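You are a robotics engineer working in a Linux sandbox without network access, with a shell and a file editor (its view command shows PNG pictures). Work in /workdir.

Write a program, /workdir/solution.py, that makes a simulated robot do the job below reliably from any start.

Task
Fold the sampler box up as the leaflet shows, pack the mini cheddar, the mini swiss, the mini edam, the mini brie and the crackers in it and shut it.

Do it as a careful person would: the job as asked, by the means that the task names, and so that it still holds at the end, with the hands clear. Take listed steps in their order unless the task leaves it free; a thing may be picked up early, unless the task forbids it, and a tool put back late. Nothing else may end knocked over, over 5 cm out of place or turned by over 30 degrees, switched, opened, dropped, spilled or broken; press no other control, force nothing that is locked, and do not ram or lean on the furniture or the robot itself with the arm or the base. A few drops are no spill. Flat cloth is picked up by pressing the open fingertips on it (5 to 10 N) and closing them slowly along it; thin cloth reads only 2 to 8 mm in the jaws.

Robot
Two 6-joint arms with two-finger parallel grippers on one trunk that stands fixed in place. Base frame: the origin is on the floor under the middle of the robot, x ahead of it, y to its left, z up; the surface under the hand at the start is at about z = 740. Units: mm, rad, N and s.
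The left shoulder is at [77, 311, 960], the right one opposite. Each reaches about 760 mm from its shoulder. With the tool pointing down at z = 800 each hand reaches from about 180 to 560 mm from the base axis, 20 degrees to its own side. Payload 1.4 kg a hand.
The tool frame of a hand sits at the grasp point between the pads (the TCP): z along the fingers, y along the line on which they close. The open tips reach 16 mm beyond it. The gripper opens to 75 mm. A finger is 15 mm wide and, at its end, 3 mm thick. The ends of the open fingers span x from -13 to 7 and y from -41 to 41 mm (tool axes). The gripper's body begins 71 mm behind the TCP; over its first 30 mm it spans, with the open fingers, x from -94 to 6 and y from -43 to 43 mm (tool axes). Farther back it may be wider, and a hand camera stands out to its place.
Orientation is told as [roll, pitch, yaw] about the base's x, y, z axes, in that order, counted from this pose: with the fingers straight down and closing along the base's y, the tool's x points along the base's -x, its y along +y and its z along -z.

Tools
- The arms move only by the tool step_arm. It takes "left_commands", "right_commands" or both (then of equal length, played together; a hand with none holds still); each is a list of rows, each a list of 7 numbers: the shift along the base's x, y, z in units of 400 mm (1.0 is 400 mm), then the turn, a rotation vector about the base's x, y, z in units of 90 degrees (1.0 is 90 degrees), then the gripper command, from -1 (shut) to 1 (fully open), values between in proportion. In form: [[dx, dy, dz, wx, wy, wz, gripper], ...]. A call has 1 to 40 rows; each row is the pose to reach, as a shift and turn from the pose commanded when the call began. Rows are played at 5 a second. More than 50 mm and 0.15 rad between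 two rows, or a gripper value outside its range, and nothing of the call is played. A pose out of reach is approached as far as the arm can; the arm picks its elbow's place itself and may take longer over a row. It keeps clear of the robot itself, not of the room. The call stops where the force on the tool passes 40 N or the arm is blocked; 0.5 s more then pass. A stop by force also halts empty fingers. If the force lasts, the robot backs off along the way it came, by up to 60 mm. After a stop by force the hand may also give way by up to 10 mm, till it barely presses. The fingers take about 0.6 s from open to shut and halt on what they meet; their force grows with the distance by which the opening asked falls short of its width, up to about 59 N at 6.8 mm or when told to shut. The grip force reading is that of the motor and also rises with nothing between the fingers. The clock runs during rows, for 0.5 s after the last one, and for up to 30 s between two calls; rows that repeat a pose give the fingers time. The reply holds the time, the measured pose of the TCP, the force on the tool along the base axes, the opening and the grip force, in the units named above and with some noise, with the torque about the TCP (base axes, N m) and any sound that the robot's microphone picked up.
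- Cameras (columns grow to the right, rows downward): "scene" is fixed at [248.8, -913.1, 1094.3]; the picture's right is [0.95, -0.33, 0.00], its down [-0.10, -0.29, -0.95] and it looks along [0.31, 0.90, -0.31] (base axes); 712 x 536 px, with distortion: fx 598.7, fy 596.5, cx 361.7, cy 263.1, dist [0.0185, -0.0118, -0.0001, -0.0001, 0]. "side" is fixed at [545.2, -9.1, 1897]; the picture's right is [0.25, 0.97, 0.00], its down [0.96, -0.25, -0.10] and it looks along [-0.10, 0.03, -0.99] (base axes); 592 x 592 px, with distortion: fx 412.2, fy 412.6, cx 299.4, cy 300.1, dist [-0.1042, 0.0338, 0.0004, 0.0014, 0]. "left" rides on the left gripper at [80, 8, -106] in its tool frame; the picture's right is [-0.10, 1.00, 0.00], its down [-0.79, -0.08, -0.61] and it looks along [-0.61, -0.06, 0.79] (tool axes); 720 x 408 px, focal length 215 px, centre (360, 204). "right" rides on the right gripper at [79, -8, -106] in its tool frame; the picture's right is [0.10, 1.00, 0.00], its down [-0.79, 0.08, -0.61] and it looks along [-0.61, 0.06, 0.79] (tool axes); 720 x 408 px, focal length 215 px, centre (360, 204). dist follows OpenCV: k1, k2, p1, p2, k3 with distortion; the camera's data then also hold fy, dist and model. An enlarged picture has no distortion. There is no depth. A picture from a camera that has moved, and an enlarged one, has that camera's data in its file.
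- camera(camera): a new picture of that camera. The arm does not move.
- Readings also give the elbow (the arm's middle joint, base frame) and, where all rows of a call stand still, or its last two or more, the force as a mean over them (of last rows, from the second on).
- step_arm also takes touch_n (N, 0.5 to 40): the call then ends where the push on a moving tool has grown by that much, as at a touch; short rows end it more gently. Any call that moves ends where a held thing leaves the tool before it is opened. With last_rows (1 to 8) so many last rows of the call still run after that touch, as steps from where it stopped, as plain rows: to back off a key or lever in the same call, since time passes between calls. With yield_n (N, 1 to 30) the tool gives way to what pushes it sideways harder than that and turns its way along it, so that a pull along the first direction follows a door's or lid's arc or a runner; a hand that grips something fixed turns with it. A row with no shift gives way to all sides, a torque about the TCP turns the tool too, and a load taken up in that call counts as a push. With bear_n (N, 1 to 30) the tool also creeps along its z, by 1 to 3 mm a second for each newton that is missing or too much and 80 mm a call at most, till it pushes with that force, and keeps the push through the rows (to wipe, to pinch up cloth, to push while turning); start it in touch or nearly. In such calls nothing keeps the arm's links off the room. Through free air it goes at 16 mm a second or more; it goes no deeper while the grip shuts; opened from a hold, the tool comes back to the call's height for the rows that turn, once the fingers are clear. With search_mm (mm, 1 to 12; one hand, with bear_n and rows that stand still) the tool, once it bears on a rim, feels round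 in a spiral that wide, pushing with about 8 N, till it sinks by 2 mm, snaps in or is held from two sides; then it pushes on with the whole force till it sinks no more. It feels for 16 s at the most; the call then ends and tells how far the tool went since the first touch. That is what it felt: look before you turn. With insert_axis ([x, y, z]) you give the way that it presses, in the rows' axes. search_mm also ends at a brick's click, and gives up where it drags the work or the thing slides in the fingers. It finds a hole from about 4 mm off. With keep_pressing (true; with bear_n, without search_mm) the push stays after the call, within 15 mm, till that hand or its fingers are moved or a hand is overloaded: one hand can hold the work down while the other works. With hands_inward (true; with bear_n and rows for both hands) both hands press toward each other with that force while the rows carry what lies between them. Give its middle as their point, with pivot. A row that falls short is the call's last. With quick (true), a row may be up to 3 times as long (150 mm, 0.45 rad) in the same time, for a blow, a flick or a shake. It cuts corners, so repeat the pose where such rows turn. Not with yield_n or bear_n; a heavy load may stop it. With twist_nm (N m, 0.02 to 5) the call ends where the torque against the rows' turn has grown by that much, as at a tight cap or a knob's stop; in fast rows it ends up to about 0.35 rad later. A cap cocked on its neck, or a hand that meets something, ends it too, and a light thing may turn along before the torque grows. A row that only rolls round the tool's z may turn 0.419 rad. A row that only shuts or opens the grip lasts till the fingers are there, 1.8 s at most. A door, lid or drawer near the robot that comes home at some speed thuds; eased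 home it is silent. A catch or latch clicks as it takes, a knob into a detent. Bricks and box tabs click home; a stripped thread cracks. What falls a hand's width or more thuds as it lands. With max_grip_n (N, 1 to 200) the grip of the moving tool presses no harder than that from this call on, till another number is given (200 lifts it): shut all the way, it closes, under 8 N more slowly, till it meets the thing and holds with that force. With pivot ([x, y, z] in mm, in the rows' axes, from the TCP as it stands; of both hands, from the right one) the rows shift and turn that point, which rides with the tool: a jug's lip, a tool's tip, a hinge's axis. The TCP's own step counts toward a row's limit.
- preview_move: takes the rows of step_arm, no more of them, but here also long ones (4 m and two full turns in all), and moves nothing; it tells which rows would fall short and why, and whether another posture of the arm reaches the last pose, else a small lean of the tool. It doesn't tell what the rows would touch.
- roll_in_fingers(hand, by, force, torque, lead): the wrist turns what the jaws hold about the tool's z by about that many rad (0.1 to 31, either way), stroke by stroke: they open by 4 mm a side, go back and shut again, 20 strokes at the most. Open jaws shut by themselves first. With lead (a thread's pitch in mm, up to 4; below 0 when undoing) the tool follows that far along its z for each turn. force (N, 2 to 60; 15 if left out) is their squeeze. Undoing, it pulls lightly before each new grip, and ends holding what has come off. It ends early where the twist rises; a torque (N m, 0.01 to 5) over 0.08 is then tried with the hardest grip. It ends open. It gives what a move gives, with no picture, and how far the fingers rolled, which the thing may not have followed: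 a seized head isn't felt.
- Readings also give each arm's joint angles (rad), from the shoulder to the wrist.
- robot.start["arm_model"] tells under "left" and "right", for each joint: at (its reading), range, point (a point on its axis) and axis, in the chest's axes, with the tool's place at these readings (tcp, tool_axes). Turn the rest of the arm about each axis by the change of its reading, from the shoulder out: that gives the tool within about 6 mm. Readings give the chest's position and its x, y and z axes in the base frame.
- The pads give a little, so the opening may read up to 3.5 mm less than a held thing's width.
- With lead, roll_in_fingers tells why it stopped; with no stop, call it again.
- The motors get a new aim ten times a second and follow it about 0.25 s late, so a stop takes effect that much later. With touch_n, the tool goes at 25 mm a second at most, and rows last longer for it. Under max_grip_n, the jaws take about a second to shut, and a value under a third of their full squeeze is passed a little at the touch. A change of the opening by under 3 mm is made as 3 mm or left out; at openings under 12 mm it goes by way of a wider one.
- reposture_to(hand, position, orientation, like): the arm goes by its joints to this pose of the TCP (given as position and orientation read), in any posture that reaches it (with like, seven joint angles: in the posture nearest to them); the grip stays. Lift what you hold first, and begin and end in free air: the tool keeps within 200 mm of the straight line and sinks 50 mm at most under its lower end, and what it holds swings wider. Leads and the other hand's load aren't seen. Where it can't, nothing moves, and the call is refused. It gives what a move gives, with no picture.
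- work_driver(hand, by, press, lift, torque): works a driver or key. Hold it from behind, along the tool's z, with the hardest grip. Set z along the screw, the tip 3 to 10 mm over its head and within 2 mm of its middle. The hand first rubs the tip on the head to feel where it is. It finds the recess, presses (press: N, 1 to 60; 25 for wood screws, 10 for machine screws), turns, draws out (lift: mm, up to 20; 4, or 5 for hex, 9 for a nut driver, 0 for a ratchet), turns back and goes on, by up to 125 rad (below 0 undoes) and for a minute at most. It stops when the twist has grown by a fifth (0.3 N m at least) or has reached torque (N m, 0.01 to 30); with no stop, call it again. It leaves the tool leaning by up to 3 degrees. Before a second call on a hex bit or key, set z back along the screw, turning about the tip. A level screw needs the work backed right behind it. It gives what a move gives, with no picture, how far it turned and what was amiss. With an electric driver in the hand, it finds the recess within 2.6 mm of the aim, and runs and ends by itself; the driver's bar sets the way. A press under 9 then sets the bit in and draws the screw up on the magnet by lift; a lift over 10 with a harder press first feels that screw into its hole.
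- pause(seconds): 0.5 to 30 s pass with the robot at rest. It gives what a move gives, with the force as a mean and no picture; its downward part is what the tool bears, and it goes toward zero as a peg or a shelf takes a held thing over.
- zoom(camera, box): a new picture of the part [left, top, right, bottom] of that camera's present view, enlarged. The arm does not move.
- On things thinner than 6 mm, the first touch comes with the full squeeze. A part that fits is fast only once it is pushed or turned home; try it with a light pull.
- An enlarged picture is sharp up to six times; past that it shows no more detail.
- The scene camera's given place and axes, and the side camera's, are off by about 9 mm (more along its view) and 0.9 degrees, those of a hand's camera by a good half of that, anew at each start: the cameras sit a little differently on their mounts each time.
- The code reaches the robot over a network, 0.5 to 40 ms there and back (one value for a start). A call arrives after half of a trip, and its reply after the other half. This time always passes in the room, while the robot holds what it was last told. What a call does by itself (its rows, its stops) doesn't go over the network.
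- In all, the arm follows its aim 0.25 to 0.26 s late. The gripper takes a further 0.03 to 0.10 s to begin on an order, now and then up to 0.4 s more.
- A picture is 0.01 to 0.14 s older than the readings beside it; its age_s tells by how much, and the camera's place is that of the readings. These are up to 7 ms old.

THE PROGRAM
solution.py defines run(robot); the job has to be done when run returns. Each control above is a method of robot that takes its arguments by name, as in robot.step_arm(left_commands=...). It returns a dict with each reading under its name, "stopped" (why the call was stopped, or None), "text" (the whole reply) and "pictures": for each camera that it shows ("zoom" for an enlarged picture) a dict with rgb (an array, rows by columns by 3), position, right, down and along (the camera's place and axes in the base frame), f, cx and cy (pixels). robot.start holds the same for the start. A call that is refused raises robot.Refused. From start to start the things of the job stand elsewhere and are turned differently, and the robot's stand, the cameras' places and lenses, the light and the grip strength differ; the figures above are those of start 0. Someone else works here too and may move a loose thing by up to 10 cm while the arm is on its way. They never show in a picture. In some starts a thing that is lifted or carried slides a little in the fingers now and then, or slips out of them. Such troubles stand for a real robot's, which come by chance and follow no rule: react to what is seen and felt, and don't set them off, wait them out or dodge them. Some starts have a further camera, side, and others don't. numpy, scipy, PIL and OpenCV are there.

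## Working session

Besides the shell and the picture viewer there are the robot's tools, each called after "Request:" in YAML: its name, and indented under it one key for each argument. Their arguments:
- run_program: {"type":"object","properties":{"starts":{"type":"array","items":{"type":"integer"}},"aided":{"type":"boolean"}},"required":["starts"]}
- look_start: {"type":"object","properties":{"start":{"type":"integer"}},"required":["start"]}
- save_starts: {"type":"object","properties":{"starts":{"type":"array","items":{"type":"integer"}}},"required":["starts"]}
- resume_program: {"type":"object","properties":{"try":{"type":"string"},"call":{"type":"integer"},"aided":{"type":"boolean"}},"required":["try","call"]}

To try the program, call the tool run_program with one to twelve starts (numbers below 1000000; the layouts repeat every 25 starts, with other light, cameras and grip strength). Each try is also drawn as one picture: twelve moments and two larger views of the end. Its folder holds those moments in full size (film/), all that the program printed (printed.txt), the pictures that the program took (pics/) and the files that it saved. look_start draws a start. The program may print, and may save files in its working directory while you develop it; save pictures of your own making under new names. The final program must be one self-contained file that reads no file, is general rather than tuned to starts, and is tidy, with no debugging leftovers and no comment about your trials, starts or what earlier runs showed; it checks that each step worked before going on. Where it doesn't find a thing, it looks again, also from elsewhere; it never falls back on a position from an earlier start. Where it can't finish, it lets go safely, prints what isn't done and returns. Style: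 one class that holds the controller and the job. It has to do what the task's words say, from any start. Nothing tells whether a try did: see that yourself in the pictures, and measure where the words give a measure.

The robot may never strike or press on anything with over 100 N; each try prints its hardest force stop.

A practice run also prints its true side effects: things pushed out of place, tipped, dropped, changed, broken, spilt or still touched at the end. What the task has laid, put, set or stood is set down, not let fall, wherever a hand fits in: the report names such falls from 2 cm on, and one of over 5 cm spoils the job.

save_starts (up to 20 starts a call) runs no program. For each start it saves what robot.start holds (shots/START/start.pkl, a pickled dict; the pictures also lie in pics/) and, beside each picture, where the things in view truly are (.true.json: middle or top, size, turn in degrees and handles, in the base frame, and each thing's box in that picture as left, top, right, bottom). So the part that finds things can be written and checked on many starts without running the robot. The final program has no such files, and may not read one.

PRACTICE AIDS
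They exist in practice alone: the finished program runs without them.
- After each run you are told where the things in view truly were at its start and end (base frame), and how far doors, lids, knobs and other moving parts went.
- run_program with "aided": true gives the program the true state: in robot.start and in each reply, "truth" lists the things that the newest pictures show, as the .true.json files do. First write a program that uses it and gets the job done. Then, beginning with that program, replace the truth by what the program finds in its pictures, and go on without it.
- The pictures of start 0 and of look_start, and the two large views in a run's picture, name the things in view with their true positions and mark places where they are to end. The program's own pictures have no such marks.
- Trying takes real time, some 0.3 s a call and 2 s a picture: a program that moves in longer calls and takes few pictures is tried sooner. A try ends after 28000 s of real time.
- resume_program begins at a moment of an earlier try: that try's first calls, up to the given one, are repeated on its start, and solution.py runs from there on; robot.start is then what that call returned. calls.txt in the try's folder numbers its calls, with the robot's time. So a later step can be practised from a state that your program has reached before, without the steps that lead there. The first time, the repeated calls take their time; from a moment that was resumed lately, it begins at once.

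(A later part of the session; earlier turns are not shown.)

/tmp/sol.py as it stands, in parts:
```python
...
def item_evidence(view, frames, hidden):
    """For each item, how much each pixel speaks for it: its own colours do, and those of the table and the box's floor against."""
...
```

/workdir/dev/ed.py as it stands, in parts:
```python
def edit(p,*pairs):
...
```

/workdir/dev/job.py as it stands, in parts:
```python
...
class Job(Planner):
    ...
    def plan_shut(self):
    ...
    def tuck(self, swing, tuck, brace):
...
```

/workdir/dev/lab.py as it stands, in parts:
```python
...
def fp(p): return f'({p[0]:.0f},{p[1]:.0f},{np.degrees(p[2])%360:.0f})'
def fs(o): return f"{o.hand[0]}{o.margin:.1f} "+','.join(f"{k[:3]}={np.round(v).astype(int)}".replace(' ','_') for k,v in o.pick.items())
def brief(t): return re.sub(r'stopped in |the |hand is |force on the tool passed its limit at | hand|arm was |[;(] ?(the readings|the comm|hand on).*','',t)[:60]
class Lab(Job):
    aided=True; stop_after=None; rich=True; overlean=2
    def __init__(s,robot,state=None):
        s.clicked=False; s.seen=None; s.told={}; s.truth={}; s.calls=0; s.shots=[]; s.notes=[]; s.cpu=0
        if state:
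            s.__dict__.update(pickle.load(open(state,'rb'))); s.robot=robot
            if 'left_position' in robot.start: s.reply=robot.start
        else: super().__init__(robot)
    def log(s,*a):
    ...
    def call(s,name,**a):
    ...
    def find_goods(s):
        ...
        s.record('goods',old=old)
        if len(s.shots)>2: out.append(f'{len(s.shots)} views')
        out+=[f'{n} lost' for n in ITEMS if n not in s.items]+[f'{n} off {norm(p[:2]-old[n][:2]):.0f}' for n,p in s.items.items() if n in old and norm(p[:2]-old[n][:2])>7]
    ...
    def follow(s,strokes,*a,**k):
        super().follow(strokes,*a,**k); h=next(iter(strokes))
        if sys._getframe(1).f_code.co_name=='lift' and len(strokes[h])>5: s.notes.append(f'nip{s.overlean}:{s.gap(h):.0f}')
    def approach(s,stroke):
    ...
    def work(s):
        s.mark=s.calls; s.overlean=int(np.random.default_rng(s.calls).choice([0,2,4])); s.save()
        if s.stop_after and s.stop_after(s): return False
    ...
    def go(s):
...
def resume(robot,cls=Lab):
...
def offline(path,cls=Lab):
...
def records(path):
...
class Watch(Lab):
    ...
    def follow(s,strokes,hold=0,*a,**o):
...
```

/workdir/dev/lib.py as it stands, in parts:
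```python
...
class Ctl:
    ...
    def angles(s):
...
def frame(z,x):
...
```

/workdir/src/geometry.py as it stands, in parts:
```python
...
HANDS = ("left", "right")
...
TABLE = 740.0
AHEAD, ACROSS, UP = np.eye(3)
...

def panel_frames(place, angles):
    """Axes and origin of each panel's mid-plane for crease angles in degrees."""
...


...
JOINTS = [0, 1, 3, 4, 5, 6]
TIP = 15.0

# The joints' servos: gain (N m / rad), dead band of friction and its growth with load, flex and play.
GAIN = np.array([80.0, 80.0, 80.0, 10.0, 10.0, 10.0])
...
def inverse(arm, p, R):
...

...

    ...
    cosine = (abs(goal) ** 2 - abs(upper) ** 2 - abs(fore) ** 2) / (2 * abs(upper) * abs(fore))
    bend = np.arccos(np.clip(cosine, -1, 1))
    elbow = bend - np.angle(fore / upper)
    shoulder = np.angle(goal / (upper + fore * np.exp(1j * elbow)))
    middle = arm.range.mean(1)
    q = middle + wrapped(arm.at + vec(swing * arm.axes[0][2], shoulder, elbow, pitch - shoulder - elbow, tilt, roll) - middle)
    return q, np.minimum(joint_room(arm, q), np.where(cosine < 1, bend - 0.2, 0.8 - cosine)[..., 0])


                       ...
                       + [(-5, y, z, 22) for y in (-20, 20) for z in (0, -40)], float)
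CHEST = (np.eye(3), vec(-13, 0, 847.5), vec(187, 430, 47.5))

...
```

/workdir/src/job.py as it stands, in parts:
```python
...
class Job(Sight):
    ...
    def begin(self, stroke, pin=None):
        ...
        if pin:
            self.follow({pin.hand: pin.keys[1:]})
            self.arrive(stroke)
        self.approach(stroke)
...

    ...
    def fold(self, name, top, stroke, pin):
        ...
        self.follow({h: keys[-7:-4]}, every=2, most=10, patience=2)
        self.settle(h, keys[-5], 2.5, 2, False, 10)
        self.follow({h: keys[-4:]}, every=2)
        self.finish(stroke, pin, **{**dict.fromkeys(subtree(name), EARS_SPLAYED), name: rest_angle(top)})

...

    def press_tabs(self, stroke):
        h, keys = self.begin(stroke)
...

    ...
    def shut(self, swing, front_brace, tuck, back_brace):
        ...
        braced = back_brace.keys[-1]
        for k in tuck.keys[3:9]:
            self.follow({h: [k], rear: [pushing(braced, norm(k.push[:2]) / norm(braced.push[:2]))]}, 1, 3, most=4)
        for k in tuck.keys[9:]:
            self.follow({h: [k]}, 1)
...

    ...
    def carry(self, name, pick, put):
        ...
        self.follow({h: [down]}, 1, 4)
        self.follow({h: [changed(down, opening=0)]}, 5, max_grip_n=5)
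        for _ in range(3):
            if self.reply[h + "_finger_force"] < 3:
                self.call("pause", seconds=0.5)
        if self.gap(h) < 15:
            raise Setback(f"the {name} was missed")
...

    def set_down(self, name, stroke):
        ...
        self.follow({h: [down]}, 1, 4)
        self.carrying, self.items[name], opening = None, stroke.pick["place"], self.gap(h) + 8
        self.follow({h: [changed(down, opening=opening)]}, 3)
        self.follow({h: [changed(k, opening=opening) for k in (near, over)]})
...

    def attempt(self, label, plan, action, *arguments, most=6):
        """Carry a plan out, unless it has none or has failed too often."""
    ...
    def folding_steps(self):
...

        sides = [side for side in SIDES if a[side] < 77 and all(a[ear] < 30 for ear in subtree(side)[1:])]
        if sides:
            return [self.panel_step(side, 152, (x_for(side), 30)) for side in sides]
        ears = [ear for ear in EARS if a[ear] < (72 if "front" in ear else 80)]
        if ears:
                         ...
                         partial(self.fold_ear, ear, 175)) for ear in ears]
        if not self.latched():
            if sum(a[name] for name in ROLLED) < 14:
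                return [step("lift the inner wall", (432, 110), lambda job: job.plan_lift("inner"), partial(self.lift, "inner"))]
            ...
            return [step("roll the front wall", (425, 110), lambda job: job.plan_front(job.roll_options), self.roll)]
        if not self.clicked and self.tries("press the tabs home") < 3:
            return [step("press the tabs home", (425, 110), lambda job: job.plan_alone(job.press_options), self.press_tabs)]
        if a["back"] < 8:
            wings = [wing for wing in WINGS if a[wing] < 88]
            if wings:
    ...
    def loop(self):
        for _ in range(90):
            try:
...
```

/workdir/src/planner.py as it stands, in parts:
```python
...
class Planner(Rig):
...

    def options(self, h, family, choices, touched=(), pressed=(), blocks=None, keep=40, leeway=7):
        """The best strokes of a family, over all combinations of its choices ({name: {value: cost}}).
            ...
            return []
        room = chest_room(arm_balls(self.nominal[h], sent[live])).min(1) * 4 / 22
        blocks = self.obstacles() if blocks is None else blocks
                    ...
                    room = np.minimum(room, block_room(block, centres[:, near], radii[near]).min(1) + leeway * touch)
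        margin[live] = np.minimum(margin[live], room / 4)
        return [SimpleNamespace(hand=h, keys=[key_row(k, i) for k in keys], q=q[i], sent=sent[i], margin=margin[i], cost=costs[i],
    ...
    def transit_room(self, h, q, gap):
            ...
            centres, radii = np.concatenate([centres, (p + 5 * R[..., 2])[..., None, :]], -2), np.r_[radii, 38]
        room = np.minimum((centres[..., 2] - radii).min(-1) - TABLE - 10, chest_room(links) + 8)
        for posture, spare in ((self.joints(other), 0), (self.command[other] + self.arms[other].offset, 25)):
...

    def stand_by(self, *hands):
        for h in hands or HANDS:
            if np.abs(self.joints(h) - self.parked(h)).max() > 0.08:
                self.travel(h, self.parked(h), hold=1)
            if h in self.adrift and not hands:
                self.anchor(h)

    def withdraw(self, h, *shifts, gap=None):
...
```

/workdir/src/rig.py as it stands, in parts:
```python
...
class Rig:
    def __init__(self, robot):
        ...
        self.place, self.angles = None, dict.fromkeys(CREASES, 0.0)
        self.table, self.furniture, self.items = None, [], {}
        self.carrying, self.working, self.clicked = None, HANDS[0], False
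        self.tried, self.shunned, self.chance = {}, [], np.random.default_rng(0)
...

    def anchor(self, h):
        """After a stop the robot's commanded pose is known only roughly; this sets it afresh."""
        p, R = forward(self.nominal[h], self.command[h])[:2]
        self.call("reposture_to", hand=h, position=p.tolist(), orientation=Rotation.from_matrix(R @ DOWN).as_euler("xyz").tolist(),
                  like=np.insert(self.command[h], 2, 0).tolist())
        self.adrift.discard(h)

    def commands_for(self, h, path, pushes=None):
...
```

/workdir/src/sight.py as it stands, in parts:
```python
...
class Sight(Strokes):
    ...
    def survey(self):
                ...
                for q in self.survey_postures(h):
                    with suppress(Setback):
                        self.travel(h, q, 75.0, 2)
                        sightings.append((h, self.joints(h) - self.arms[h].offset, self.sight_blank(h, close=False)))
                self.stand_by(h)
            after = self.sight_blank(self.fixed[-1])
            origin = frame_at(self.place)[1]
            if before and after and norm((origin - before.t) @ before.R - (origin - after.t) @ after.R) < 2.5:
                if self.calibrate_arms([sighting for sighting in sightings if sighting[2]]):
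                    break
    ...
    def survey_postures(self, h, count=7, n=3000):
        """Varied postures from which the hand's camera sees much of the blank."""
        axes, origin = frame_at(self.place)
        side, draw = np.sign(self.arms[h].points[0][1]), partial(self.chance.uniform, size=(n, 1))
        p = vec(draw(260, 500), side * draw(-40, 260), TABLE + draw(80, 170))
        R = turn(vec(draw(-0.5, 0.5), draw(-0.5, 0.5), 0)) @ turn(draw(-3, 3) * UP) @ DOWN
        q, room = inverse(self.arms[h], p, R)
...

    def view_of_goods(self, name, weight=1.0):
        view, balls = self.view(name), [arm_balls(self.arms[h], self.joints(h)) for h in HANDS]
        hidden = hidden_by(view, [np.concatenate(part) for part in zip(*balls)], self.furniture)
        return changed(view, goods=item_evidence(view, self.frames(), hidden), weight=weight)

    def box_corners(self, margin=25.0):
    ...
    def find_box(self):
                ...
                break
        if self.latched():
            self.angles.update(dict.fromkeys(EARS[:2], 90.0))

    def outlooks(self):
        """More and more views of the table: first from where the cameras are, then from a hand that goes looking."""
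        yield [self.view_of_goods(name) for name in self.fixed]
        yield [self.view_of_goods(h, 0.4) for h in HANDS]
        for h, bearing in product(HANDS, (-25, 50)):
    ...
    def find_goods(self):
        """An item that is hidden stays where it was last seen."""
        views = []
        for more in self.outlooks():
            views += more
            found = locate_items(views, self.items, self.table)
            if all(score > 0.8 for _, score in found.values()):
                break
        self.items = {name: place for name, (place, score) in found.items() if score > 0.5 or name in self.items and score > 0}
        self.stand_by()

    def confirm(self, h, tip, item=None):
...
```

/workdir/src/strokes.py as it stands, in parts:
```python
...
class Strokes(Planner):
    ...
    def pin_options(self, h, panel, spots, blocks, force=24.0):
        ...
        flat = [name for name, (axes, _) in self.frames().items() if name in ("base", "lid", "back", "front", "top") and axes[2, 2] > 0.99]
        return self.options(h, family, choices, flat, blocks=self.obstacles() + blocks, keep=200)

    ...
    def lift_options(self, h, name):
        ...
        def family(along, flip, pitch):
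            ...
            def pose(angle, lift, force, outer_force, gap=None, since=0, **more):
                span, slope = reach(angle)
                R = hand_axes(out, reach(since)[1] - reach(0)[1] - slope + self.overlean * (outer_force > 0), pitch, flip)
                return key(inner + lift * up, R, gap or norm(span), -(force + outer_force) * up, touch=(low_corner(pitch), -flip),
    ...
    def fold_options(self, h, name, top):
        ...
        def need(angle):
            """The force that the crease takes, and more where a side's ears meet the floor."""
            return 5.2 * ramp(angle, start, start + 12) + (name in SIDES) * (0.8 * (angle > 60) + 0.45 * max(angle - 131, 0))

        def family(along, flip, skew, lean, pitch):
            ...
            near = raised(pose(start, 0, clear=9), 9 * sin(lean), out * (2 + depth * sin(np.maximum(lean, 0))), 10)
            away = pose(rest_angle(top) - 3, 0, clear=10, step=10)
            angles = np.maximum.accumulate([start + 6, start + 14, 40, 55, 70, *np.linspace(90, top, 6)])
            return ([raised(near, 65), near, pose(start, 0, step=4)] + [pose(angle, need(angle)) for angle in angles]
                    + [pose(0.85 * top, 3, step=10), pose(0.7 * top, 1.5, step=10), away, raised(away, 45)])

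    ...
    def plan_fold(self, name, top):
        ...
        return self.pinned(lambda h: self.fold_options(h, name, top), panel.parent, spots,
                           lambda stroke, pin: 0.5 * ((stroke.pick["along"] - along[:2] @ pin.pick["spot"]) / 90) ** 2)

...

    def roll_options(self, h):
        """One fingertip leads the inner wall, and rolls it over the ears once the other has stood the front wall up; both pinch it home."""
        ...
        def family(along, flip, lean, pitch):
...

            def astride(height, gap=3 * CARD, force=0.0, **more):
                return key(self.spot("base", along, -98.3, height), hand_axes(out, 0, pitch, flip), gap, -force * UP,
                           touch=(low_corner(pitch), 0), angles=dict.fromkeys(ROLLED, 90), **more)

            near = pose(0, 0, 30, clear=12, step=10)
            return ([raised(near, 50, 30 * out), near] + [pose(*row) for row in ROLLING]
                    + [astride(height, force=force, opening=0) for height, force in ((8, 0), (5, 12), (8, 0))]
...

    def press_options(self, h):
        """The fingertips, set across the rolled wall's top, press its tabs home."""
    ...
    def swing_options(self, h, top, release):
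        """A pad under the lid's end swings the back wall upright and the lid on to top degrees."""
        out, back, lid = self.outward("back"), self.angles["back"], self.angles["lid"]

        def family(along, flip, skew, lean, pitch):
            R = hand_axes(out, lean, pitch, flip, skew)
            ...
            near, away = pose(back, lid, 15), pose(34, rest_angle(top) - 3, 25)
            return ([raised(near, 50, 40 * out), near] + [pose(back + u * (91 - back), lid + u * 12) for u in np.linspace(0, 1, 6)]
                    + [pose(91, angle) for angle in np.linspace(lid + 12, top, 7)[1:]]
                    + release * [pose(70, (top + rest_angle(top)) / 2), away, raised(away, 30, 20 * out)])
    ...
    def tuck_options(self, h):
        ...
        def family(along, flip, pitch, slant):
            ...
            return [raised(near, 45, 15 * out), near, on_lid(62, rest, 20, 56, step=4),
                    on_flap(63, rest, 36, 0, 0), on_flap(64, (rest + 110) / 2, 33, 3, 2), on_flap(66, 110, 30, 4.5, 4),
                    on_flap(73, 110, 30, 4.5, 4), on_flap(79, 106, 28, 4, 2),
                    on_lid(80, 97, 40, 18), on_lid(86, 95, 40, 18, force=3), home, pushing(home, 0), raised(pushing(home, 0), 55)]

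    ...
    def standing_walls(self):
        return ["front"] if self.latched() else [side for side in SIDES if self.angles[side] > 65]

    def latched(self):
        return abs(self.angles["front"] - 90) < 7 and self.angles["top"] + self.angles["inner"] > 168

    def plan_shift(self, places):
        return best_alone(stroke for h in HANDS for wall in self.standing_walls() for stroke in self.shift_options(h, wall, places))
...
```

View /workdir/dev/m.png

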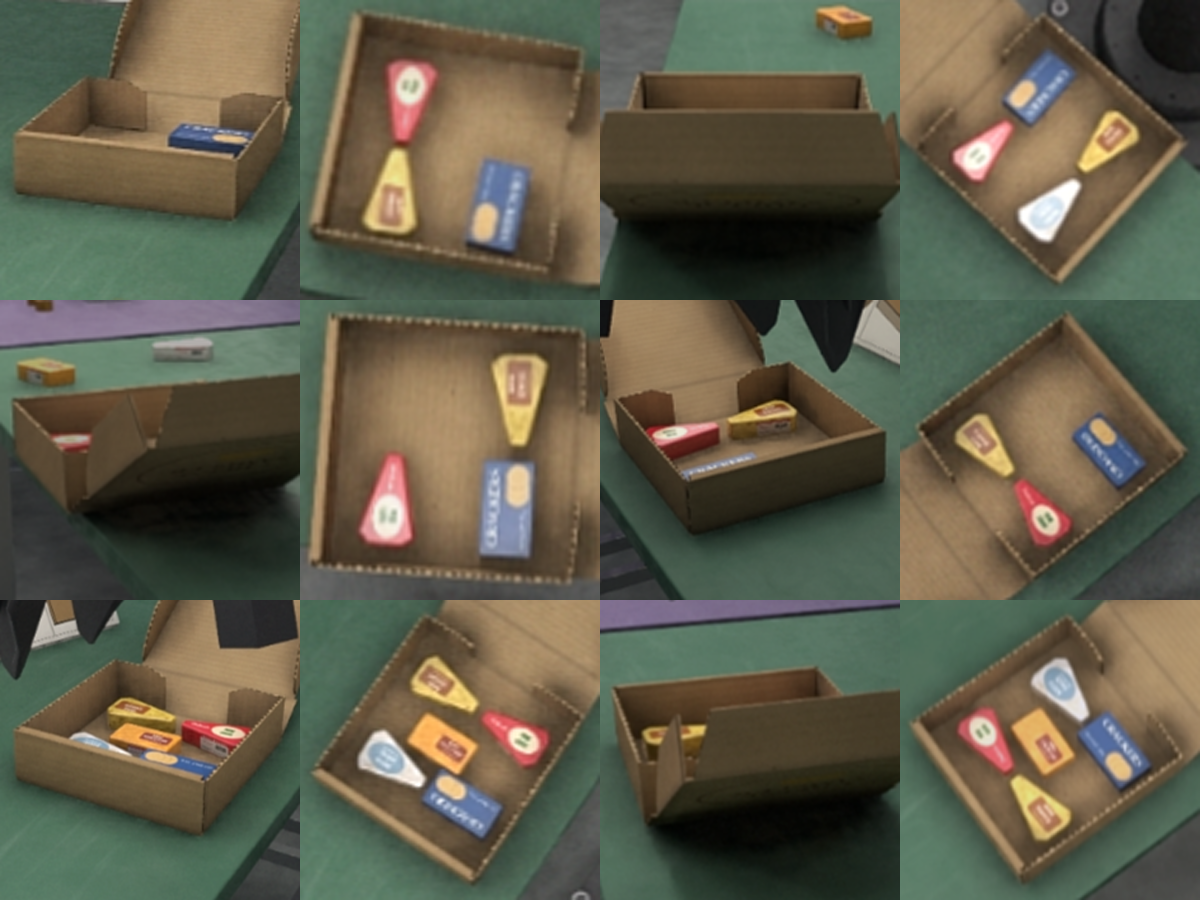

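```bash
cd /workdir && cp -r src src_093 && cat > /tmp/e.py <<'E'
import sys; sys.path.insert(0,'/workdir/dev')
from ed import edit
edit('src/geometry.py',
 ("""    bend = np.arccos(np.clip(cosine, -1, 1))
    elbow = bend - np.angle(fore / upper)
""","""    bend = np.arccos(np.clip(cosine, -1, 1))
    elbow = np.maximum(bend, LEAST_BEND) - np.angle(fore / upper)
"""),
 ("np.where(cosine < 1, bend - 0.2, 0.8 - cosine)","np.where(cosine < 1, bend - LEAST_BEND, 1 - LEAST_BEND - cosine)"),
 ("TIP = 15.0\n","TIP = 15.0\nLEAST_BEND = 0.2\n"),
 ("CHEST = (np.eye(3), vec(-13, 0, 847.5), vec(187, 430, 47.5))","CHEST = (np.eye(3), vec(-13, 0, 847.5), vec(197, 430, 57.5))"))
edit('src/rig.py',
 ("self.table, self.furniture, self.items = None, [], {}","self.table, self.furniture, self.items, self.packed = None, [], {}, {}"),
 ("self.carrying, self.working, self.clicked = None, HANDS[0], False","self.carrying, self.working, self.latched, self.clicked = None, HANDS[0], False, False"),
 ('''    def anchor(self, h):
        """After a stop the robot's commanded pose is known only roughly; this sets it afresh."""
        p, R = forward(self.nominal[h], self.command[h])[:2]
        self.call("reposture_to", hand=h, position=p.tolist(), orientation=Rotation.from_matrix(R @ DOWN).as_euler("xyz").tolist(),
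                  like=np.insert(self.command[h], 2, 0).tolist())
        self.adrift.discard(h)
''','''    def anchor(self, h, q):
        """After a stop the robot's commanded pose is known only roughly; this sets it afresh, to a posture."""
        p, R = forward(self.nominal[h], q)[:2]
        self.call("reposture_to", hand=h, position=p.tolist(), orientation=Rotation.from_matrix(R @ DOWN).as_euler("xyz").tolist(),
                  like=np.insert(q, 2, 0).tolist())
        self.command[h] = q
        self.adrift.discard(h)
'''))
edit('src/planner.py',
 ("blocks=None, keep=40, leeway=7):","blocks=None, keep=40, leeway=7, need=4):"),
 ("room = chest_room(arm_balls(self.nominal[h], sent[live])).min(1) * 4 / 22","room = np.minimum(*(chest_room(arm_balls(self.nominal[h], c[live])).min(1) for c in (sent, q - arm.offset))) * need / 22"),
 ("margin[live] = np.minimum(margin[live], room / 4)","margin[live] = np.minimum(margin[live], room / need)"),
 ("chest_room(links) + 8)","chest_room(links) + 18)"),
 ("                self.anchor(h)\n","""                self.anchor(h, self.command[h])

    def escape(self, h):
        \"\"\"Where no planned way is accepted: go up as far as the arm will, and on by a way of the robot's own.\"\"\"
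        rise = min(TABLE + 220 - self.read_pose(h)[0][2], 160)
        if rise > 0:
            self.call("step_arm", **{h + "_commands": [[0, 0, rise * u / 400, 0, 0, 0, self.opening[h] / 37.5 - 1] for u in np.linspace(0.1, 1, 10)]})
        self.command[h], self.pushes[h], self.trim[h] = self.read_joints(h), np.zeros(6), np.zeros(6)
        self.anchor(h, self.parked(h))
"""))
edit('src/strokes.py',
 ("self.overlean * (outer_force > 0)","2 * (outer_force > 0)"),
 ("blocks=self.obstacles() + blocks, keep=200)","blocks=self.obstacles() + blocks, keep=200, need=7)"),
 ("return 5.2 * ramp(angle, start, start + 12) +","return 5.2 * ramp(angle, start, max(start + 12, 2.2 * start - 25)) +"),
 ("""            away = pose(rest_angle(top) - 3, 0, clear=10, step=10)
""","""            away = raised(pose(rest_angle(top) + 4, 0, clear=3), 12, step=8)
"""),
 ("[pose(0.85 * top, 3, step=10), pose(0.7 * top, 1.5, step=10), away, raised(away, 45)])","[pose(0.85 * top, 2, step=10), pose(0.7 * top, 0.5, step=10), away, raised(away, 40)])"),
 ('''            def astride(height, gap=3 * CARD, force=0.0, **more):
                return key(self.spot("base", along, -98.3, height), hand_axes(out, 0, pitch, flip), gap, -force * UP,
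                           touch=(low_corner(pitch), 0), angles=dict.fromkeys(ROLLED, 90), **more)

            near = pose(0, 0, 30, clear=12, step=10)
''','''            near, astride = pose(0, 0, 30, clear=12, step=10), partial(self.astride_key, along, flip, pitch)
'''),
 ('''    def roll_options(self, h):''','''    def astride_key(self, along, flip, pitch, height, gap=3 * CARD, force=0.0, **more):
        return key(self.spot("base", along, -98.3, height), hand_axes(self.outward("front"), 0, pitch, flip), gap, -force * UP,
                   touch=(low_corner(pitch), 0), angles=dict.fromkeys(ROLLED, 90), **more)

    def roll_options(self, h):'''),
 ('''    def press_options(self, h):''','''    def seat_options(self, h):
        """The pads, shut lightly on the rolled wall, slide down it and drag its tabs into their slots."""
        def family(along, flip, pitch):
            astride = partial(self.astride_key, along, flip, pitch)
            return ([astride(110, 36), astride(65, 36, step=15), astride(22, 36, step=10)]
                    + [astride(height, force=force, opening=0) for height, force in ((22, 0), (6, 27), (8, 0))]
                    + [astride(10, 36), astride(80, 36, step=15)])

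        choices = {"along": spread((-45, 0, 45), 0.003), "flip": FLIPS, "pitch": spread(PITCHES, 0.02)}
        return self.options(h, family, choices, ("base",), (*ROLLED, *EARS[:2]))

    def press_options(self, h):'''),
 ('''out, back, lid = self.outward("back"), self.angles["back"], self.angles["lid"]
''','''out, back, lid = self.outward("back"), self.angles["back"], self.angles["lid"]
        upright, top = min(lid + 12, max(top, lid)), max(top, lid)
'''),
 ("[pose(back + u * (91 - back), lid + u * 12) for u in np.linspace(0, 1, 6)]","[pose(back + u * (91 - back), lid + u * (upright - lid)) for u in np.linspace(0, 1, 6)]"),
 ("np.linspace(lid + 12, top, 7)[1:]","np.linspace(upright, top, 7)[1:]"),
 ('''                    on_flap(63, rest, 36, 0, 0), on_flap(64, (rest + 110) / 2, 33, 3, 2), on_flap(66, 110, 30, 4.5, 4),
                    on_flap(73, 110, 30, 4.5, 4), on_flap(79, 106, 28, 4, 2),
''','''                    on_lid(63, rest, 20, 22), on_flap(63, rest, 31, 0, 0), on_flap(64, (rest + 108) / 2, 30, 2, 2), on_flap(66, 108, 30, 4, 4),
                    on_flap(73, 108, 30, 4, 4), on_flap(79, 105, 28, 3.5, 2),
'''),
 ('''return ["front"] if self.latched() else''','''return ["front"] if self.latched else'''),
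 ('''    def latched(self):
        return abs(self.angles["front"] - 90) < 7 and self.angles["top"] + self.angles["inner"] > 168

''',''))
edit('src/sight.py',
 ('''        return changed(view, goods=item_evidence(view, self.frames(), hidden), weight=weight)
''','''        return SimpleNamespace(picture=view.picture, pose=view.pose, goods=item_evidence(view, self.frames(), hidden), weight=weight)
'''),
 ('''    def view_of_goods(self, name, weight=1.0):
        view, balls = self.view(name), [''','''    def view_of_goods(self, name, weight=1.0, points=None):
        view, balls = self.view(name, points), ['''),
 ('''        if self.latched():
            self.angles.update(dict.fromkeys(EARS[:2], 90.0))
''','''        rolled = self.angles["top"] + self.angles["inner"] > 165
        self.latched = self.angles["front"] > 80 and (self.latched or self.clicked or rolled)
        if self.latched:
            self.angles.update(dict.fromkeys(("front", *EARS[:2]), 90.0), top=80.0, inner=100.0)
            self.angles.update({side: np.clip(self.angles[side], 86, 90) for side in SIDES})
'''),
 ('''        yield [self.view_of_goods(name) for name in self.fixed]
''','''        tray = self.spot("base", *np.array(list(product((-120, 120), (-120, 120), (0, 50)))).T[..., None])
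        yield [self.view_of_goods(name, 1.0, points) for name in self.fixed for points in (None, tray)[:1 + bool(self.packed)]]
'''),
 ('''        """An item that is hidden stays where it was last seen."""
        views = []
''','''        """An item that is hidden stays where it was last seen, and a packed one goes with the box unless it is clearly seen elsewhere."""
        self.items.update({name: placed_on(self.place, spot) for name, spot in self.packed.items()})
        views = []
'''),
 ('''            if all(score > 0.8 for _, score in found.values()):
                break
        self.items = {name: place for name, (place, score) in found.items() if score > 0.5 or name in self.items and score > 0}
        self.stand_by()
''','''            if all(score > 0.8 or name in self.packed for name, (_, score) in found.items()):
                break
        for name, (place, score) in found.items():
            if score > (1.2 if name in self.packed else 0 if name in self.items else 0.5):
                self.note(name, place)
            elif name not in self.packed:
                self.items.pop(name, None)
        self.stand_by()

    def note(self, name, place):
        self.items[name], spot = place, seen_from(self.place, place)
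        self.packed.pop(name, None)
        if self.latched and np.abs(spot[:2]).max() < 88:
            self.packed[name] = spot
'''))
edit('src/geometry.py',
 ('''def panel_frames(place, angles):''','''def seen_from(frame, place):
    return (place - frame) @ turn(UP * frame[2])


def placed_on(frame, spot):
    return frame + turn(UP * frame[2]) @ spot


def panel_frames(place, angles):'''))
edit('src/job.py',
 ('''            self.follow({pin.hand: pin.keys[1:]})
''','''            self.approach(pin)
            self.follow({pin.hand: pin.keys[2:3]})
            self.follow({pin.hand: pin.keys[3:]})
'''),
 ('''        self.settle(h, keys[-5], 2.5, 2, False, 10)
''','''        self.settle(h, keys[-5], 2.5, 2, False, 10)
        self.trim[h] = self.trim[h] / 3
'''),
 ('''    def press_tabs(self, stroke):''','''    def seat_tabs(self, stroke):
        h, keys = self.begin(stroke)
        self.follow({h: keys[2:3]}, 1, 4)
        self.follow({h: keys[3:4]}, 5, max_grip_n=11)
        self.follow({h: keys[4:5]}, 3)
        self.follow({h: keys[5:6]}, 1)
        self.follow({h: keys[6:7]}, 2)
        self.follow({h: keys[7:]})
        self.finish(stroke)

    def press_tabs(self, stroke):'''),
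 ("for k in tuck.keys[3:9]:","for k in tuck.keys[3:10]:"),("for k in tuck.keys[9:]:","for k in tuck.keys[10:]:"),
 ('''        self.follow({h: [changed(down, opening=0)]}, 5, max_grip_n=5)
        for _ in range(3):
            if self.reply[h + "_finger_force"] < 3:
                self.call("pause", seconds=0.5)
''','''        self.follow({h: [changed(down, opening=0)]}, 16, max_grip_n=5)
'''),
 ('''        self.carrying, self.items[name], opening = None, stroke.pick["place"], self.gap(h) + 8
''','''        self.carrying, opening = None, self.gap(h) + 8
        self.note(name, stroke.pick["place"])
'''),
 ('''            with suppress(Setback):
                self.stand_by(h)

''','''            with suppress(Setback):
                self.stand_by(h)
        for h in HANDS:
            if not self.is_parked(h):
                with suppress(Setback):
                    self.escape(h)

'''),
 ('''        sides = [side for side in SIDES if a[side] < 77 and all(a[ear] < 30 for ear in subtree(side)[1:])]
''','''        sides = [side for side in SIDES if a[side] < 77 and all(a[ear] < 30 for ear in subtree(side)[1:])]
'''),
 ('''if a[ear] < (72 if "front" in ear else 80)]''','''if a[ear] < (72 if "front" in ear else 80) and a["back"] < 8]'''),
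 ("        if not self.latched():\n","        if not self.latched:\n"),
 ('''        if not self.clicked and self.tries("press the tabs home") < 3:
''','''        if not self.clicked and self.tries("press the tabs home") > self.tries("seat the tabs") < 3:
            return [step("seat the tabs", (425, 110), lambda job: job.plan_alone(job.seat_options), self.seat_tabs)]
        if not self.clicked and self.tries("press the tabs home") < 4:
'''),
 ("if a[wing] < 88]","if a[wing] < 84]"),
 ('''        axes, origin = frame_at(self.place)
        return [name for name in ITEMS if name in self.items
                and not (self.latched() and (np.abs((frame_at(self.items[name])[1] - origin) @ axes) < 88).all())]
''','''        return [name for name in ITEMS if name in self.items and name not in self.packed]
'''),
 ("*arguments, most=6):","*arguments, most=10):"),
 ("for _ in range(90):","for _ in range(150):"))
edit('src/planner.py',
 ('''    def stand_by(self, *hands):
        for h in hands or HANDS:
            if np.abs(self.joints(h) - self.parked(h)).max() > 0.08:
''','''    def is_parked(self, h):
        return np.abs(self.joints(h) - self.parked(h)).max() < 0.08

    def stand_by(self, *hands):
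        for h in hands or HANDS:
            if not self.is_parked(h):
'''))
edit('dev/lab.py',
 ("s.overlean=int(np.random.default_rng(s.calls).choice([0,2,4])); ",""),("f'nip{s.overlean}:{s.gap(h):.0f}'","f'nip:{s.gap(h):.0f}'"),("; overlean=2",""),
 ("s.clicked=False; s.seen=None;","s.clicked=s.latched=False; s.packed={}; s.seen=None;"),
 ("""            if 'left_position' in robot.start""","""            if s.angles['front']>80 and not s.latched:
                s.latched=True
                for n,p in s.items.items(): s.note(n,p)
            if 'left_position' in robot.start"""),
 ("if len(s.shots)>2: out","if len(s.shots)>4: out"))
E
python /tmp/e.py && cat dev/ed.py
```

```text
def edit(p,*pairs):
    p='/workdir/'+p; s=open(p).read()
    for a,b in pairs:
        assert s.count(a)==1,(p,a,s.count(a)); s=s.replace(a,b)
    open(p,'w').write(s)
```

```bash
cd /workdir && python - <<'E'
import sys; sys.path.insert(0,'/workdir/dev')
from ed import edit
edit('src/planner.py',("def is_parked(self, h):","def is_parked(self, h, slack=0.08):"),("self.parked(h)).max() < 0.08","self.parked(h)).max() < slack"))
edit('src/job.py',("            if not self.is_parked(h):\n","            if not self.is_parked(h, 0.3):\n"))
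E
cat > dev/t_h.py <<'E'
from lab import *
import itertools
for d in sorted(glob.glob('/workdir/runs/093_*')):
    for m in re.finditer(r'^@(\d+) t=\d+ (.*?) (-?\d+\.\d) (.*)$',open(d+'/log.txt').read(),re.M):
        if re.search(sys.argv[1],m[2]) and not m[2].startswith('make') and d.split('start')[-1] in sys.argv[2:]:
            c=offline(f'{d}/state{m[1]}.pkl')
            r=next(r for r in records(d+'/obs.pkl') if r['kind']=='observe' and r['shots'][0]['n']>int(m[1])); c.place,c.angles=r['place'],r['angles']
            S=[s for s in c.folding_steps() if s.label==m[2]] if 'shut' not in m[2] else [step('',0,lambda j:j.plan_shut(),0)]
            if S: p=S[0].plan(c); print(d[-7:],m[1],m[2],fp(c.place),m[3],'->%.1f'%p.score,'%.1f'%p.margin,' | '.join(fs(o) for o in p.strokes))
E
cd dev && python t_h.py "fold|shut" 3 22 5 2>&1 | cut -c1-230
```

```text
start22 101 fold the side+ (410,-21,174) 2.3 ->2.3 1.1 l1.1 alo=0,fli=-1,ske=0,lea=15,pit=30 | r2.9 spo=[-55__70],hea=96,pit=0
start22 315 fold the side- (394,27,181) 1.6 ->1.6 1.5 l2.8 alo=-40,fli=1,ske=0,lea=5,pit=30 | r1.6 spo=[20_70],hea=24,pit=0
start22 389 fold the front ear- (392,26,182) 2.5 ->2.2 1.0 l1.2 lea=0,pit=-15,fli=-1,ske=-15 | r1.3 spo=[_50_-60],hea=48,pit=15
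start22 463 fold the back ear- (392,26,181) 2.6 ->2.3 0.9 r0.9 lea=0,pit=-15,fli=1,ske=0 | l1.3 spo=[50_20],hea=48,pit=15
start22 568 fold the back ear+ (432,20,180) 2.0 ->1.8 1.1 r1.1 lea=0,pit=30,fli=1,ske=0 | l2.8 spo=[__0_-20],hea=336,pit=30
start22 632 fold the front ear+ (432,20,180) 2.0 ->1.8 1.1 l1.1 lea=10,pit=0,fli=1,ske=-15 | r2.4 spo=[_0_20],hea=216,pit=30
start22 1183 fold the wing- (415,104,178) 2.1 ->2.1 1.0 r1.0 alo=243,fli=1,ske=0,lea=5,pit=0 | l1.2 spo=[_55_216],hea=288,pit=-15
start22 1325 fold the wing+ (417,104,178) 1.2 ->1.2 1.0 r1.0 alo=312,fli=-1,ske=0,lea=15,pit=0 | l1.7 spo=[-20_181],hea=336,pit=30
start22 1456 fold the wing+ (423,110,180) 1.9 ->1.9 1.0 r1.0 alo=289,fli=-1,ske=0,lea=28,pit=0 | l2.6 spo=[-20_181],hea=0,pit=30
start22 1579 fold the flap (425,110,180) 3.7 ->3.7 2.2 r3.8 alo=0,fli=-1,ske=0,lea=28,pit=0 | l2.8 spo=[__0_196],hea=0,pit=30
start22 1693 fold the back wall (424,110,180) 3.9 ->3.7 1.5 r2.0 alo=-30,fli=-1,ske=0,lea=45,pit=0 | l1.5 spo=[__0_-70],hea=0,pit=15
start22 2057 shut the lid (401,22,180) 3.3 ->2.4 0.8 r1.4 alo=62,fli=-1,ske=0,lea=45,pit=20 | l3.8 til=48,spi=315,ske=0 | l0.9 alo=-50,fli=1,sla=36,pit=0 | r2.3 til=38,spi=270,ske=0
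_start3 105 fold the side+ (436,-64,194) 2.9 ->2.8 1.4 r1.7 alo=40,fli=-1,ske=0,lea=28,pit=0 | l1.6 spo=[-55_-35],hea=336,pit=30
_start3 332 fold the side- (392,30,180) 1.6 ->1.6 1.5 l2.4 alo=-40,fli=1,ske=0,lea=5,pit=30 | r1.5 spo=[20_70],hea=24,pit=0
_start3 412 fold the front ear- (391,30,180) 2.6 ->2.4 0.9 l0.9 lea=0,pit=0,fli=-1,ske=0 | r0.9 spo=[__50_-115],hea=144,pit=30
_start3 482 fold the back ear- (391,28,180) 1.9 ->1.6 0.8 r0.8 lea=0,pit=-15,fli=1,ske=0 | l1.4 spo=[50_20],hea=48,pit=15
_start3 499 fold the back ear- (391,28,180) 1.6 ->1.6 0.8 r0.8 lea=0,pit=-15,fli=1,ske=0 | l1.0 spo=[50_20],hea=144,pit=15
_start3 600 fold the back ear+ (434,22,180) 2.0 ->1.7 1.1 r1.1 lea=0,pit=30,fli=1,ske=0 | l2.8 spo=[__0_-20],hea=336,pit=30
_start3 670 fold the front ear+ (434,22,180) 2.0 ->1.8 1.1 l1.1 lea=10,pit=0,fli=1,ske=-15 | r2.4 spo=[_0_20],hea=216,pit=30
_start3 1405 fold the wing- (425,108,180) 2.0 ->2.0 1.0 r1.0 alo=243,fli=1,ske=0,lea=5,pit=0 | l1.7 spo=[_55_216],hea=288,pit=-15
_start3 1581 fold the wing+ (420,103,178) 1.3 ->1.2 1.0 r1.0 alo=312,fli=-1,ske=0,lea=15,pit=0 | l1.7 spo=[-20_181],hea=336,pit=30
_start3 1645 fold the wing+ (422,103,178) 1.9 ->1.9 0.9 l0.9 alo=220,fli=-1,ske=0,lea=28,pit=30 | r2.0 spo=[-20_321],hea=192,pit=30
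_start3 1739 fold the wing+ (422,103,178) 1.3 ->1.9 0.9 l0.9 alo=220,fli=-1,ske=0,lea=28,pit=30 | r2.0 spo=[-20_321],hea=192,pit=30
_start3 1826 fold the flap (422,98,178) 3.6 ->3.6 2.1 r3.8 alo=0,fli=-1,ske=0,lea=28,pit=0 | l2.8 spo=[__0_196],hea=0,pit=30
_start3 1936 fold the back wall (422,97,178) 4.0 ->3.6 1.4 r2.1 alo=-30,fli=-1,ske=0,lea=45,pit=0 | l1.4 spo=[__0_-70],hea=0,pit=15
_start3 2333 shut the lid (400,22,180) 3.3 ->2.8 0.9 r2.0 alo=-62,fli=-1,ske=0,lea=55,pit=20 | l4.8 til=48,spi=315,ske=0 | l0.9 alo=25,fli=1,sla=36,pit=30 | r4.4 til=38,spi=225,ske=0
_start5 107 fold the side+ (434,52,189) 2.7 ->2.3 2.1 r2.1 alo=40,fli=1,ske=0,lea=15,pit=30 | l2.9 spo=[-55_-70],hea=96,pit=0
_start5 328 fold the side- (391,30,182) 1.7 ->1.7 1.6 l2.8 alo=-40,fli=1,ske=0,lea=5,pit=30 | r1.6 spo=[20_70],hea=24,pit=0
_start5 402 fold the front ear- (391,29,183) 2.5 ->2.1 0.7 l0.7 lea=10,pit=-15,fli=-1,ske=0 | r1.2 spo=[__50_-115],hea=168,pit=15
_start5 466 fold the back ear- (391,29,183) 2.6 ->2.3 0.9 r0.9 lea=0,pit=-15,fli=1,ske=0 | l1.0 spo=[50_20],hea=120,pit=15
_start5 571 fold the front ear+ (434,18,179) 2.5 ->2.3 1.0 l1.2 lea=10,pit=15,fli=-1,ske=0 | r1.0 spo=[_0_20],hea=96,pit=0
_start5 637 fold the back ear+ (434,19,179) 1.8 ->1.4 1.0 r1.0 lea=0,pit=0,fli=-1,ske=15 | l2.8 spo=[__0_-20],hea=336,pit=30
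_start5 658 fold the back ear+ (433,19,179) 1.5 ->1.4 0.8 r0.8 lea=10,pit=30,fli=1,ske=0 | l1.9 spo=[_0_20],hea=0,pit=30
_start5 681 fold the back ear+ (442,27,182) 2.7 ->2.1 1.0 r1.0 lea=10,pit=0,fli=-1,ske=15 | l1.5 spo=[-50__20],hea=24,pit=30
_start5 794 fold the back ear- (402,19,180) 2.7 ->3.1 1.2 r1.2 lea=10,pit=-15,fli=1,ske=0 | l1.5 spo=[50_60],hea=336,pit=30
_start5 1382 fold the wing+ (431,104,179) 1.9 ->1.7 0.9 l0.9 alo=220,fli=-1,ske=0,lea=28,pit=30 | r2.1 spo=[-20_321],hea=192,pit=30
_start5 1507 fold the wing- (429,103,180) 1.9 ->1.3 1.0 r1.0 alo=289,fli=-1,ske=0,lea=5,pit=30 | l1.7 spo=[_20_181],hea=144,pit=0
_start5 1682 fold the flap (431,99,179) 3.7 ->3.7 2.3 r3.8 alo=0,fli=-1,ske=0,lea=28,pit=0 | l2.8 spo=[__0_196],hea=0,pit=30
_start5 1798 fold the back wall (431,99,179) 3.9 ->3.6 1.4 r2.1 alo=-30,fli=-1,ske=0,lea=45,pit=0 | l1.4 spo=[__0_-70],hea=0,pit=15
```

```bash
cd /workdir && python - <<'E'
import sys; sys.path.insert(0,'/workdir/dev')
from ed import edit
edit('src/strokes.py',("lambda stroke, pin: 0.5 * ((stroke.pick[\"along\"] - along[:2] @ pin.pick[\"spot\"]) / 90) ** 2)","lambda stroke, pin: ((stroke.pick[\"along\"] - along[:2] @ pin.pick[\"spot\"]) / 90) ** 2)"))
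E
cat > solution.py <<'E'
import sys; sys.path.insert(0,'/workdir/dev')
from lab import *
def run(robot):
    c=resume(robot,Watch); c.watch=('shut',); c.chunk=3; c.span=150; c.names=('back','lid','flap','wing+','wing-'); c.around=lambda s:s.spot('base',0,-20,70)
    c.stop_after=lambda s:s.tries('shut the lid')>=3
    c.go()
E
```

```text
(no output)
```

Request:
resume_program:
  try: "093_start22"
  call: 2057
  aided: true

```text
start 22: the program ran to its end; ended at 1679 s after 207 calls; force stops 0; side effects: none; picture: runs/094_start22/film.png
truly, at the start (base frame, mm): sampler box middle [417.0, -21.0, 741.0], turned 174.0 degrees; mini cheddar middle [511.0, 260.0, 751.0], turned 85.0 degrees; sampler box inside top [417.0, -23.0, 743.0], turned 174.0 degrees; mini swiss middle [404.0, -555.0, 751.0], turned -16.0 degrees; mini edam middle [383.0, 271.0, 751.0], turned -17.0 degrees; mini brie middle [673.0, 206.0, 751.0], turned -32.0 degrees; crackers middle [508.0, -542.0, 751.0], turned 56.0 degrees; sampler box right front ear middle [307.0, 118.0, 741.0], turned to -0.0 degrees (shut 90.0, open 0.0); sampler box right side middle [294.0, -9.0, 741.0], turned to 0.0 degrees (shut 90.0, open 0.0); sampler box front wall middle [430.0, 107.0, 741.0], turned to -0.0 degrees (shut 90.0, open 0.0); sampler box wall top middle [432.0, 136.0, 741.0], turned to -0.0 degrees (shut 90.0, open 0.0); sampler box inner wall middle [435.0, 166.0, 741.0], turned to 0.0 degrees (shut 90.0, open 0.0); sampler box lid flap middle [380.0, -389.0, 741.0], turned to 0.0 degrees (shut 90.0, open 0.0); sampler box right back ear middle [282.0, -136.0, 741.0], turned to 0.0 degrees (shut 90.0, open 0.0); sampler box left front ear middle [552.0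, 94.0, 741.0], turned to -0.0 degrees (shut 90.0, open 0.0); sampler box left side middle [539.0, -33.0, 741.0], turned to 0.0 degrees (shut 90.0, open 0.0)
truly, at the end (base frame, mm): sampler box middle [405.0, 65.0, 741.0], turned -178.0 degrees; mini cheddar middle [416.0, 64.0, 754.0], turned -179.0 degrees; sampler box inside top [405.0, 63.0, 743.0], turned -178.0 degrees; mini swiss middle [445.0, 13.0, 754.0], turned 0.0 degrees; mini edam middle [361.0, 13.0, 754.0], turned -179.0 degrees; mini brie middle [443.0, 110.0, 754.0], turned 1.0 degrees; crackers middle [362.0, 103.0, 754.0], turned 3.0 degrees; sampler box wall top middle [403.0, 163.0, 795.0], turned to 80.6 degrees (shut 90.0, open 0.0); sampler box right front ear middle [335.0, 161.0, 768.0], turned to 89.6 degrees (shut 90.0, open 0.0); sampler box front wall middle [402.0, 166.0, 768.0], turned to 89.5 degrees (shut 90.0, open 0.0); sampler box inner wall middle [403.0, 159.0, 770.0], turned to 98.5 degrees (shut 90.0, open 0.0); sampler box lid flap middle [403.0, 156.0, 766.0], turned to 88.3 degrees (shut 90.0, open 0.0); sampler box right side middle [308.0, 62.0, 768.0], turned to 89.4 degrees (shut 90.0, open 0.0); sampler box right lid wing middle [314.0, 60.0, 770.0], turned to 93.0 degrees (shut 90.0, open 0.0); sampler box lid middle [405.0, 60.0, 791.0], turned to 92.0 degrees (shut 90.0, open 0.0); sampler box right back ear middle [340.0, -35.0, 768.0], turned to 89.6 degrees (shut 90.0, open 0.0)
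truly, parts that move: sampler box right front ear turns from 90 (shut) to 0 (open) degrees: -0 at the start, -73.9 to 172 on the way, 89.6 at the end; sampler box right side turns from 90 (shut) to 0 (open) degrees: 0 at the start, 0 to 160 on the way, 89.4 at the end; sampler box front wall turns from 90 (shut) to 0 (open) degrees: -0 at the start, -0.1 to 90.5 on the way, 89.5 at the end; sampler box wall top turns from 90 (shut) to 0 (open) degrees: -0 at the start, -0.1 to 103 on the way, 80.6 at the end; sampler box inner wall turns from 90 (shut) to 0 (open) degrees: 0 at the start, 0 to 108.5 on the way, 98.5 at the end; sampler box lid flap turns from 90 (shut) to 0 (open) degrees: 0 at the start, 0 to 124.8 on the way, 88.3 at the end; sampler box right back ear turns from 90 (shut) to 0 (open) degrees: 0 at the start, -73.9 to 172 on the way, 89.6 at the end; sampler box left front ear turns from 90 (shut) to 0 (open) degrees: -0 at the start, -68.3 to 172 on the way, 89.6 at the end
[ WARN:0@2266.055] global loadsave.cpp:1063 imwrite_ Unsupported depth image for selected encoder is fallbacked to CV_8U.
```

```bash
cd /workdir && cut -c1-220 runs/094_start22/log.txt; cd runs/094_start22; python ../../dev/crop.py 5 300 1 w*_scene.png
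```

```text
   ->
     goods: swiss off 13
@2057 t=1570 make way to shut the lid 4.8 l3.6 alo=0,fli=1,pit=0
   ->
     goods: crackers off 37 edam off 37 swiss off 36 brie off 36 cheddar off 37
@2086 t=1590 shut the lid 3.4 r1.4 alo=62,fli=-1,ske=0,lea=55,pit=0 | l4.0 til=48,spi=315,ske=0 | l1.5 alo=-50,fli=1,sla=36,pit=0 | r4.4 til=38,spi=225,ske=0
     2134 want back=55 lid=3 | flap=56 w+=93 w-=96 box [1.4 1.  0.4] miss [ 1.3  1.  -2.4] F [-0.9 -0.3 -1.7] gap 75.0/0
     2142 want back=91 lid=11 | flap=56 w+=93 lid=13 w-=96 box [1.4 1.  0.4] miss [ 1.6 -1.5  2.7] F [ 2.6  1.9 -0.9] gap 75.0/0
     2148 want back=91 lid=34 | flap=56 w+=93 lid=36 w-=96 box [1.4 1.  0.4] miss [0.1 0.8 0.4] F [ 2.3  2.5 -0.4] gap 75.0/0
     2154 want back=91 lid=58 | flap=56 w+=93 lid=60 w-=96 box [1.4 1.  0.4] miss [-1.  -0.6  1.5] F [1.5 2.8 0.1] gap 75.0/0
     2158 want back=90 lid=60 | flap=56 w+=93 lid=60 w-=96 box [1.4 1.  0.4] miss [-1.8  2.   0.7] F [-0.7  0.8 -1.5] gap 0.4/0
     2202 want back=90 lid=63 flap=54 | back=90 flap=56 w-=96 lid=62 box [ 1.4 -1.   1.4] miss [ 0.5  1.9 -0.3] F [ 5.  -1.1  0.2] gap 75.0/0
     2206 want back=90 lid=63 flap=54 | flap=56 back=90 w-=96 lid=63 box [ 1.5 -2.   1.4] miss [ 1.  -2.5 -2. ] F [-3.3  1.3  0.6] gap 45.2/0
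     2212 want back=90 lid=64 flap=81 | back=90 flap=80 w-=96 lid=64 box [ 1.5 -2.   1.4] miss [ 0.6 -4.4 -0.2] F [-0.6 -3.8  4. ] gap 56.4/1
     2218 want back=90 lid=66 flap=108 | back=90 flap=121 w-=95 lid=65 box [ 1.5 -2.   1.4] miss [0.4 4.9 2.2] F [-0.2 -4.4  2.4] gap 56.6/2
     2224 want back=90 lid=73 flap=108 | back=90 flap=120 w-=95 lid=73 box [ 1.5 -2.   1.4] miss [-0.   3.5 -2.6] F [-3.9 -1.7  1.3] gap 56.4/1
     2230 want back=90 lid=79 flap=105 | back=90 flap=117 w-=95 lid=76 box [ 1.5 -2.   1.4] miss [-0.1  4.3  3.3] F [-0.7 -1.3  1.5] gap 50.9/1
     2236 want back=90 lid=80 flap=97 | back=90 flap=96 w-=95 lid=81 box [ 1.5 -4.   2.4] miss [-3.  -8.2 -3. ] F [ 4.3 -0.9  0.8] gap 75.0/0
     2240 want back=90 lid=86 flap=95 | back=90 flap=90 w-=95 lid=90 box [ 1.5 -4.   2.4] miss [ -2.   -8.9 -11.1] F [-1.   0.8  2.5] gap 75.0/0
     2244 want back=90 lid=91 flap=90 | back=90 flap=88 w-=95 lid=92 box [ 1.5 -4.   2.4] miss [-2.  -9.3 -1.4] F [-0.2  0.3 10.4] gap 75.0/0
     2248 want back=90 lid=91 flap=90 | back=90 flap=88 w-=95 lid=92 box [ 1.5 -4.   2.4] miss [-1.7 -8.5 -1.4] F [ 2.4 -1.1  2.2] gap 75.0/0
     2252 want back=90 lid=91 flap=90 | back=90 flap=88 lid=92 w-=95 box [ 1.5 -4.   2.4] miss [ 0.7 -8.2 -4.8] F [ 0.  -1.  -1.4] gap 75.0/0
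     2256 want back=90 lid=60 | flap=88 back=90 lid=92 w-=95 box [ 1.5 -4.   2.4] miss [-1.7 -0.9 -2.6] F [-0.5  0.7 -0.1] gap 0.0/0
   -> (403,63,181) off [-0.5  4.   1.5] back=88 lid=93 s+=90 be+=74 w+=82 be-=80 w-=68 TRUE flap=88 TRUE w+=93 TRUE be+=90
end t=1679 calls=2264 cpu=10 mb=267
```

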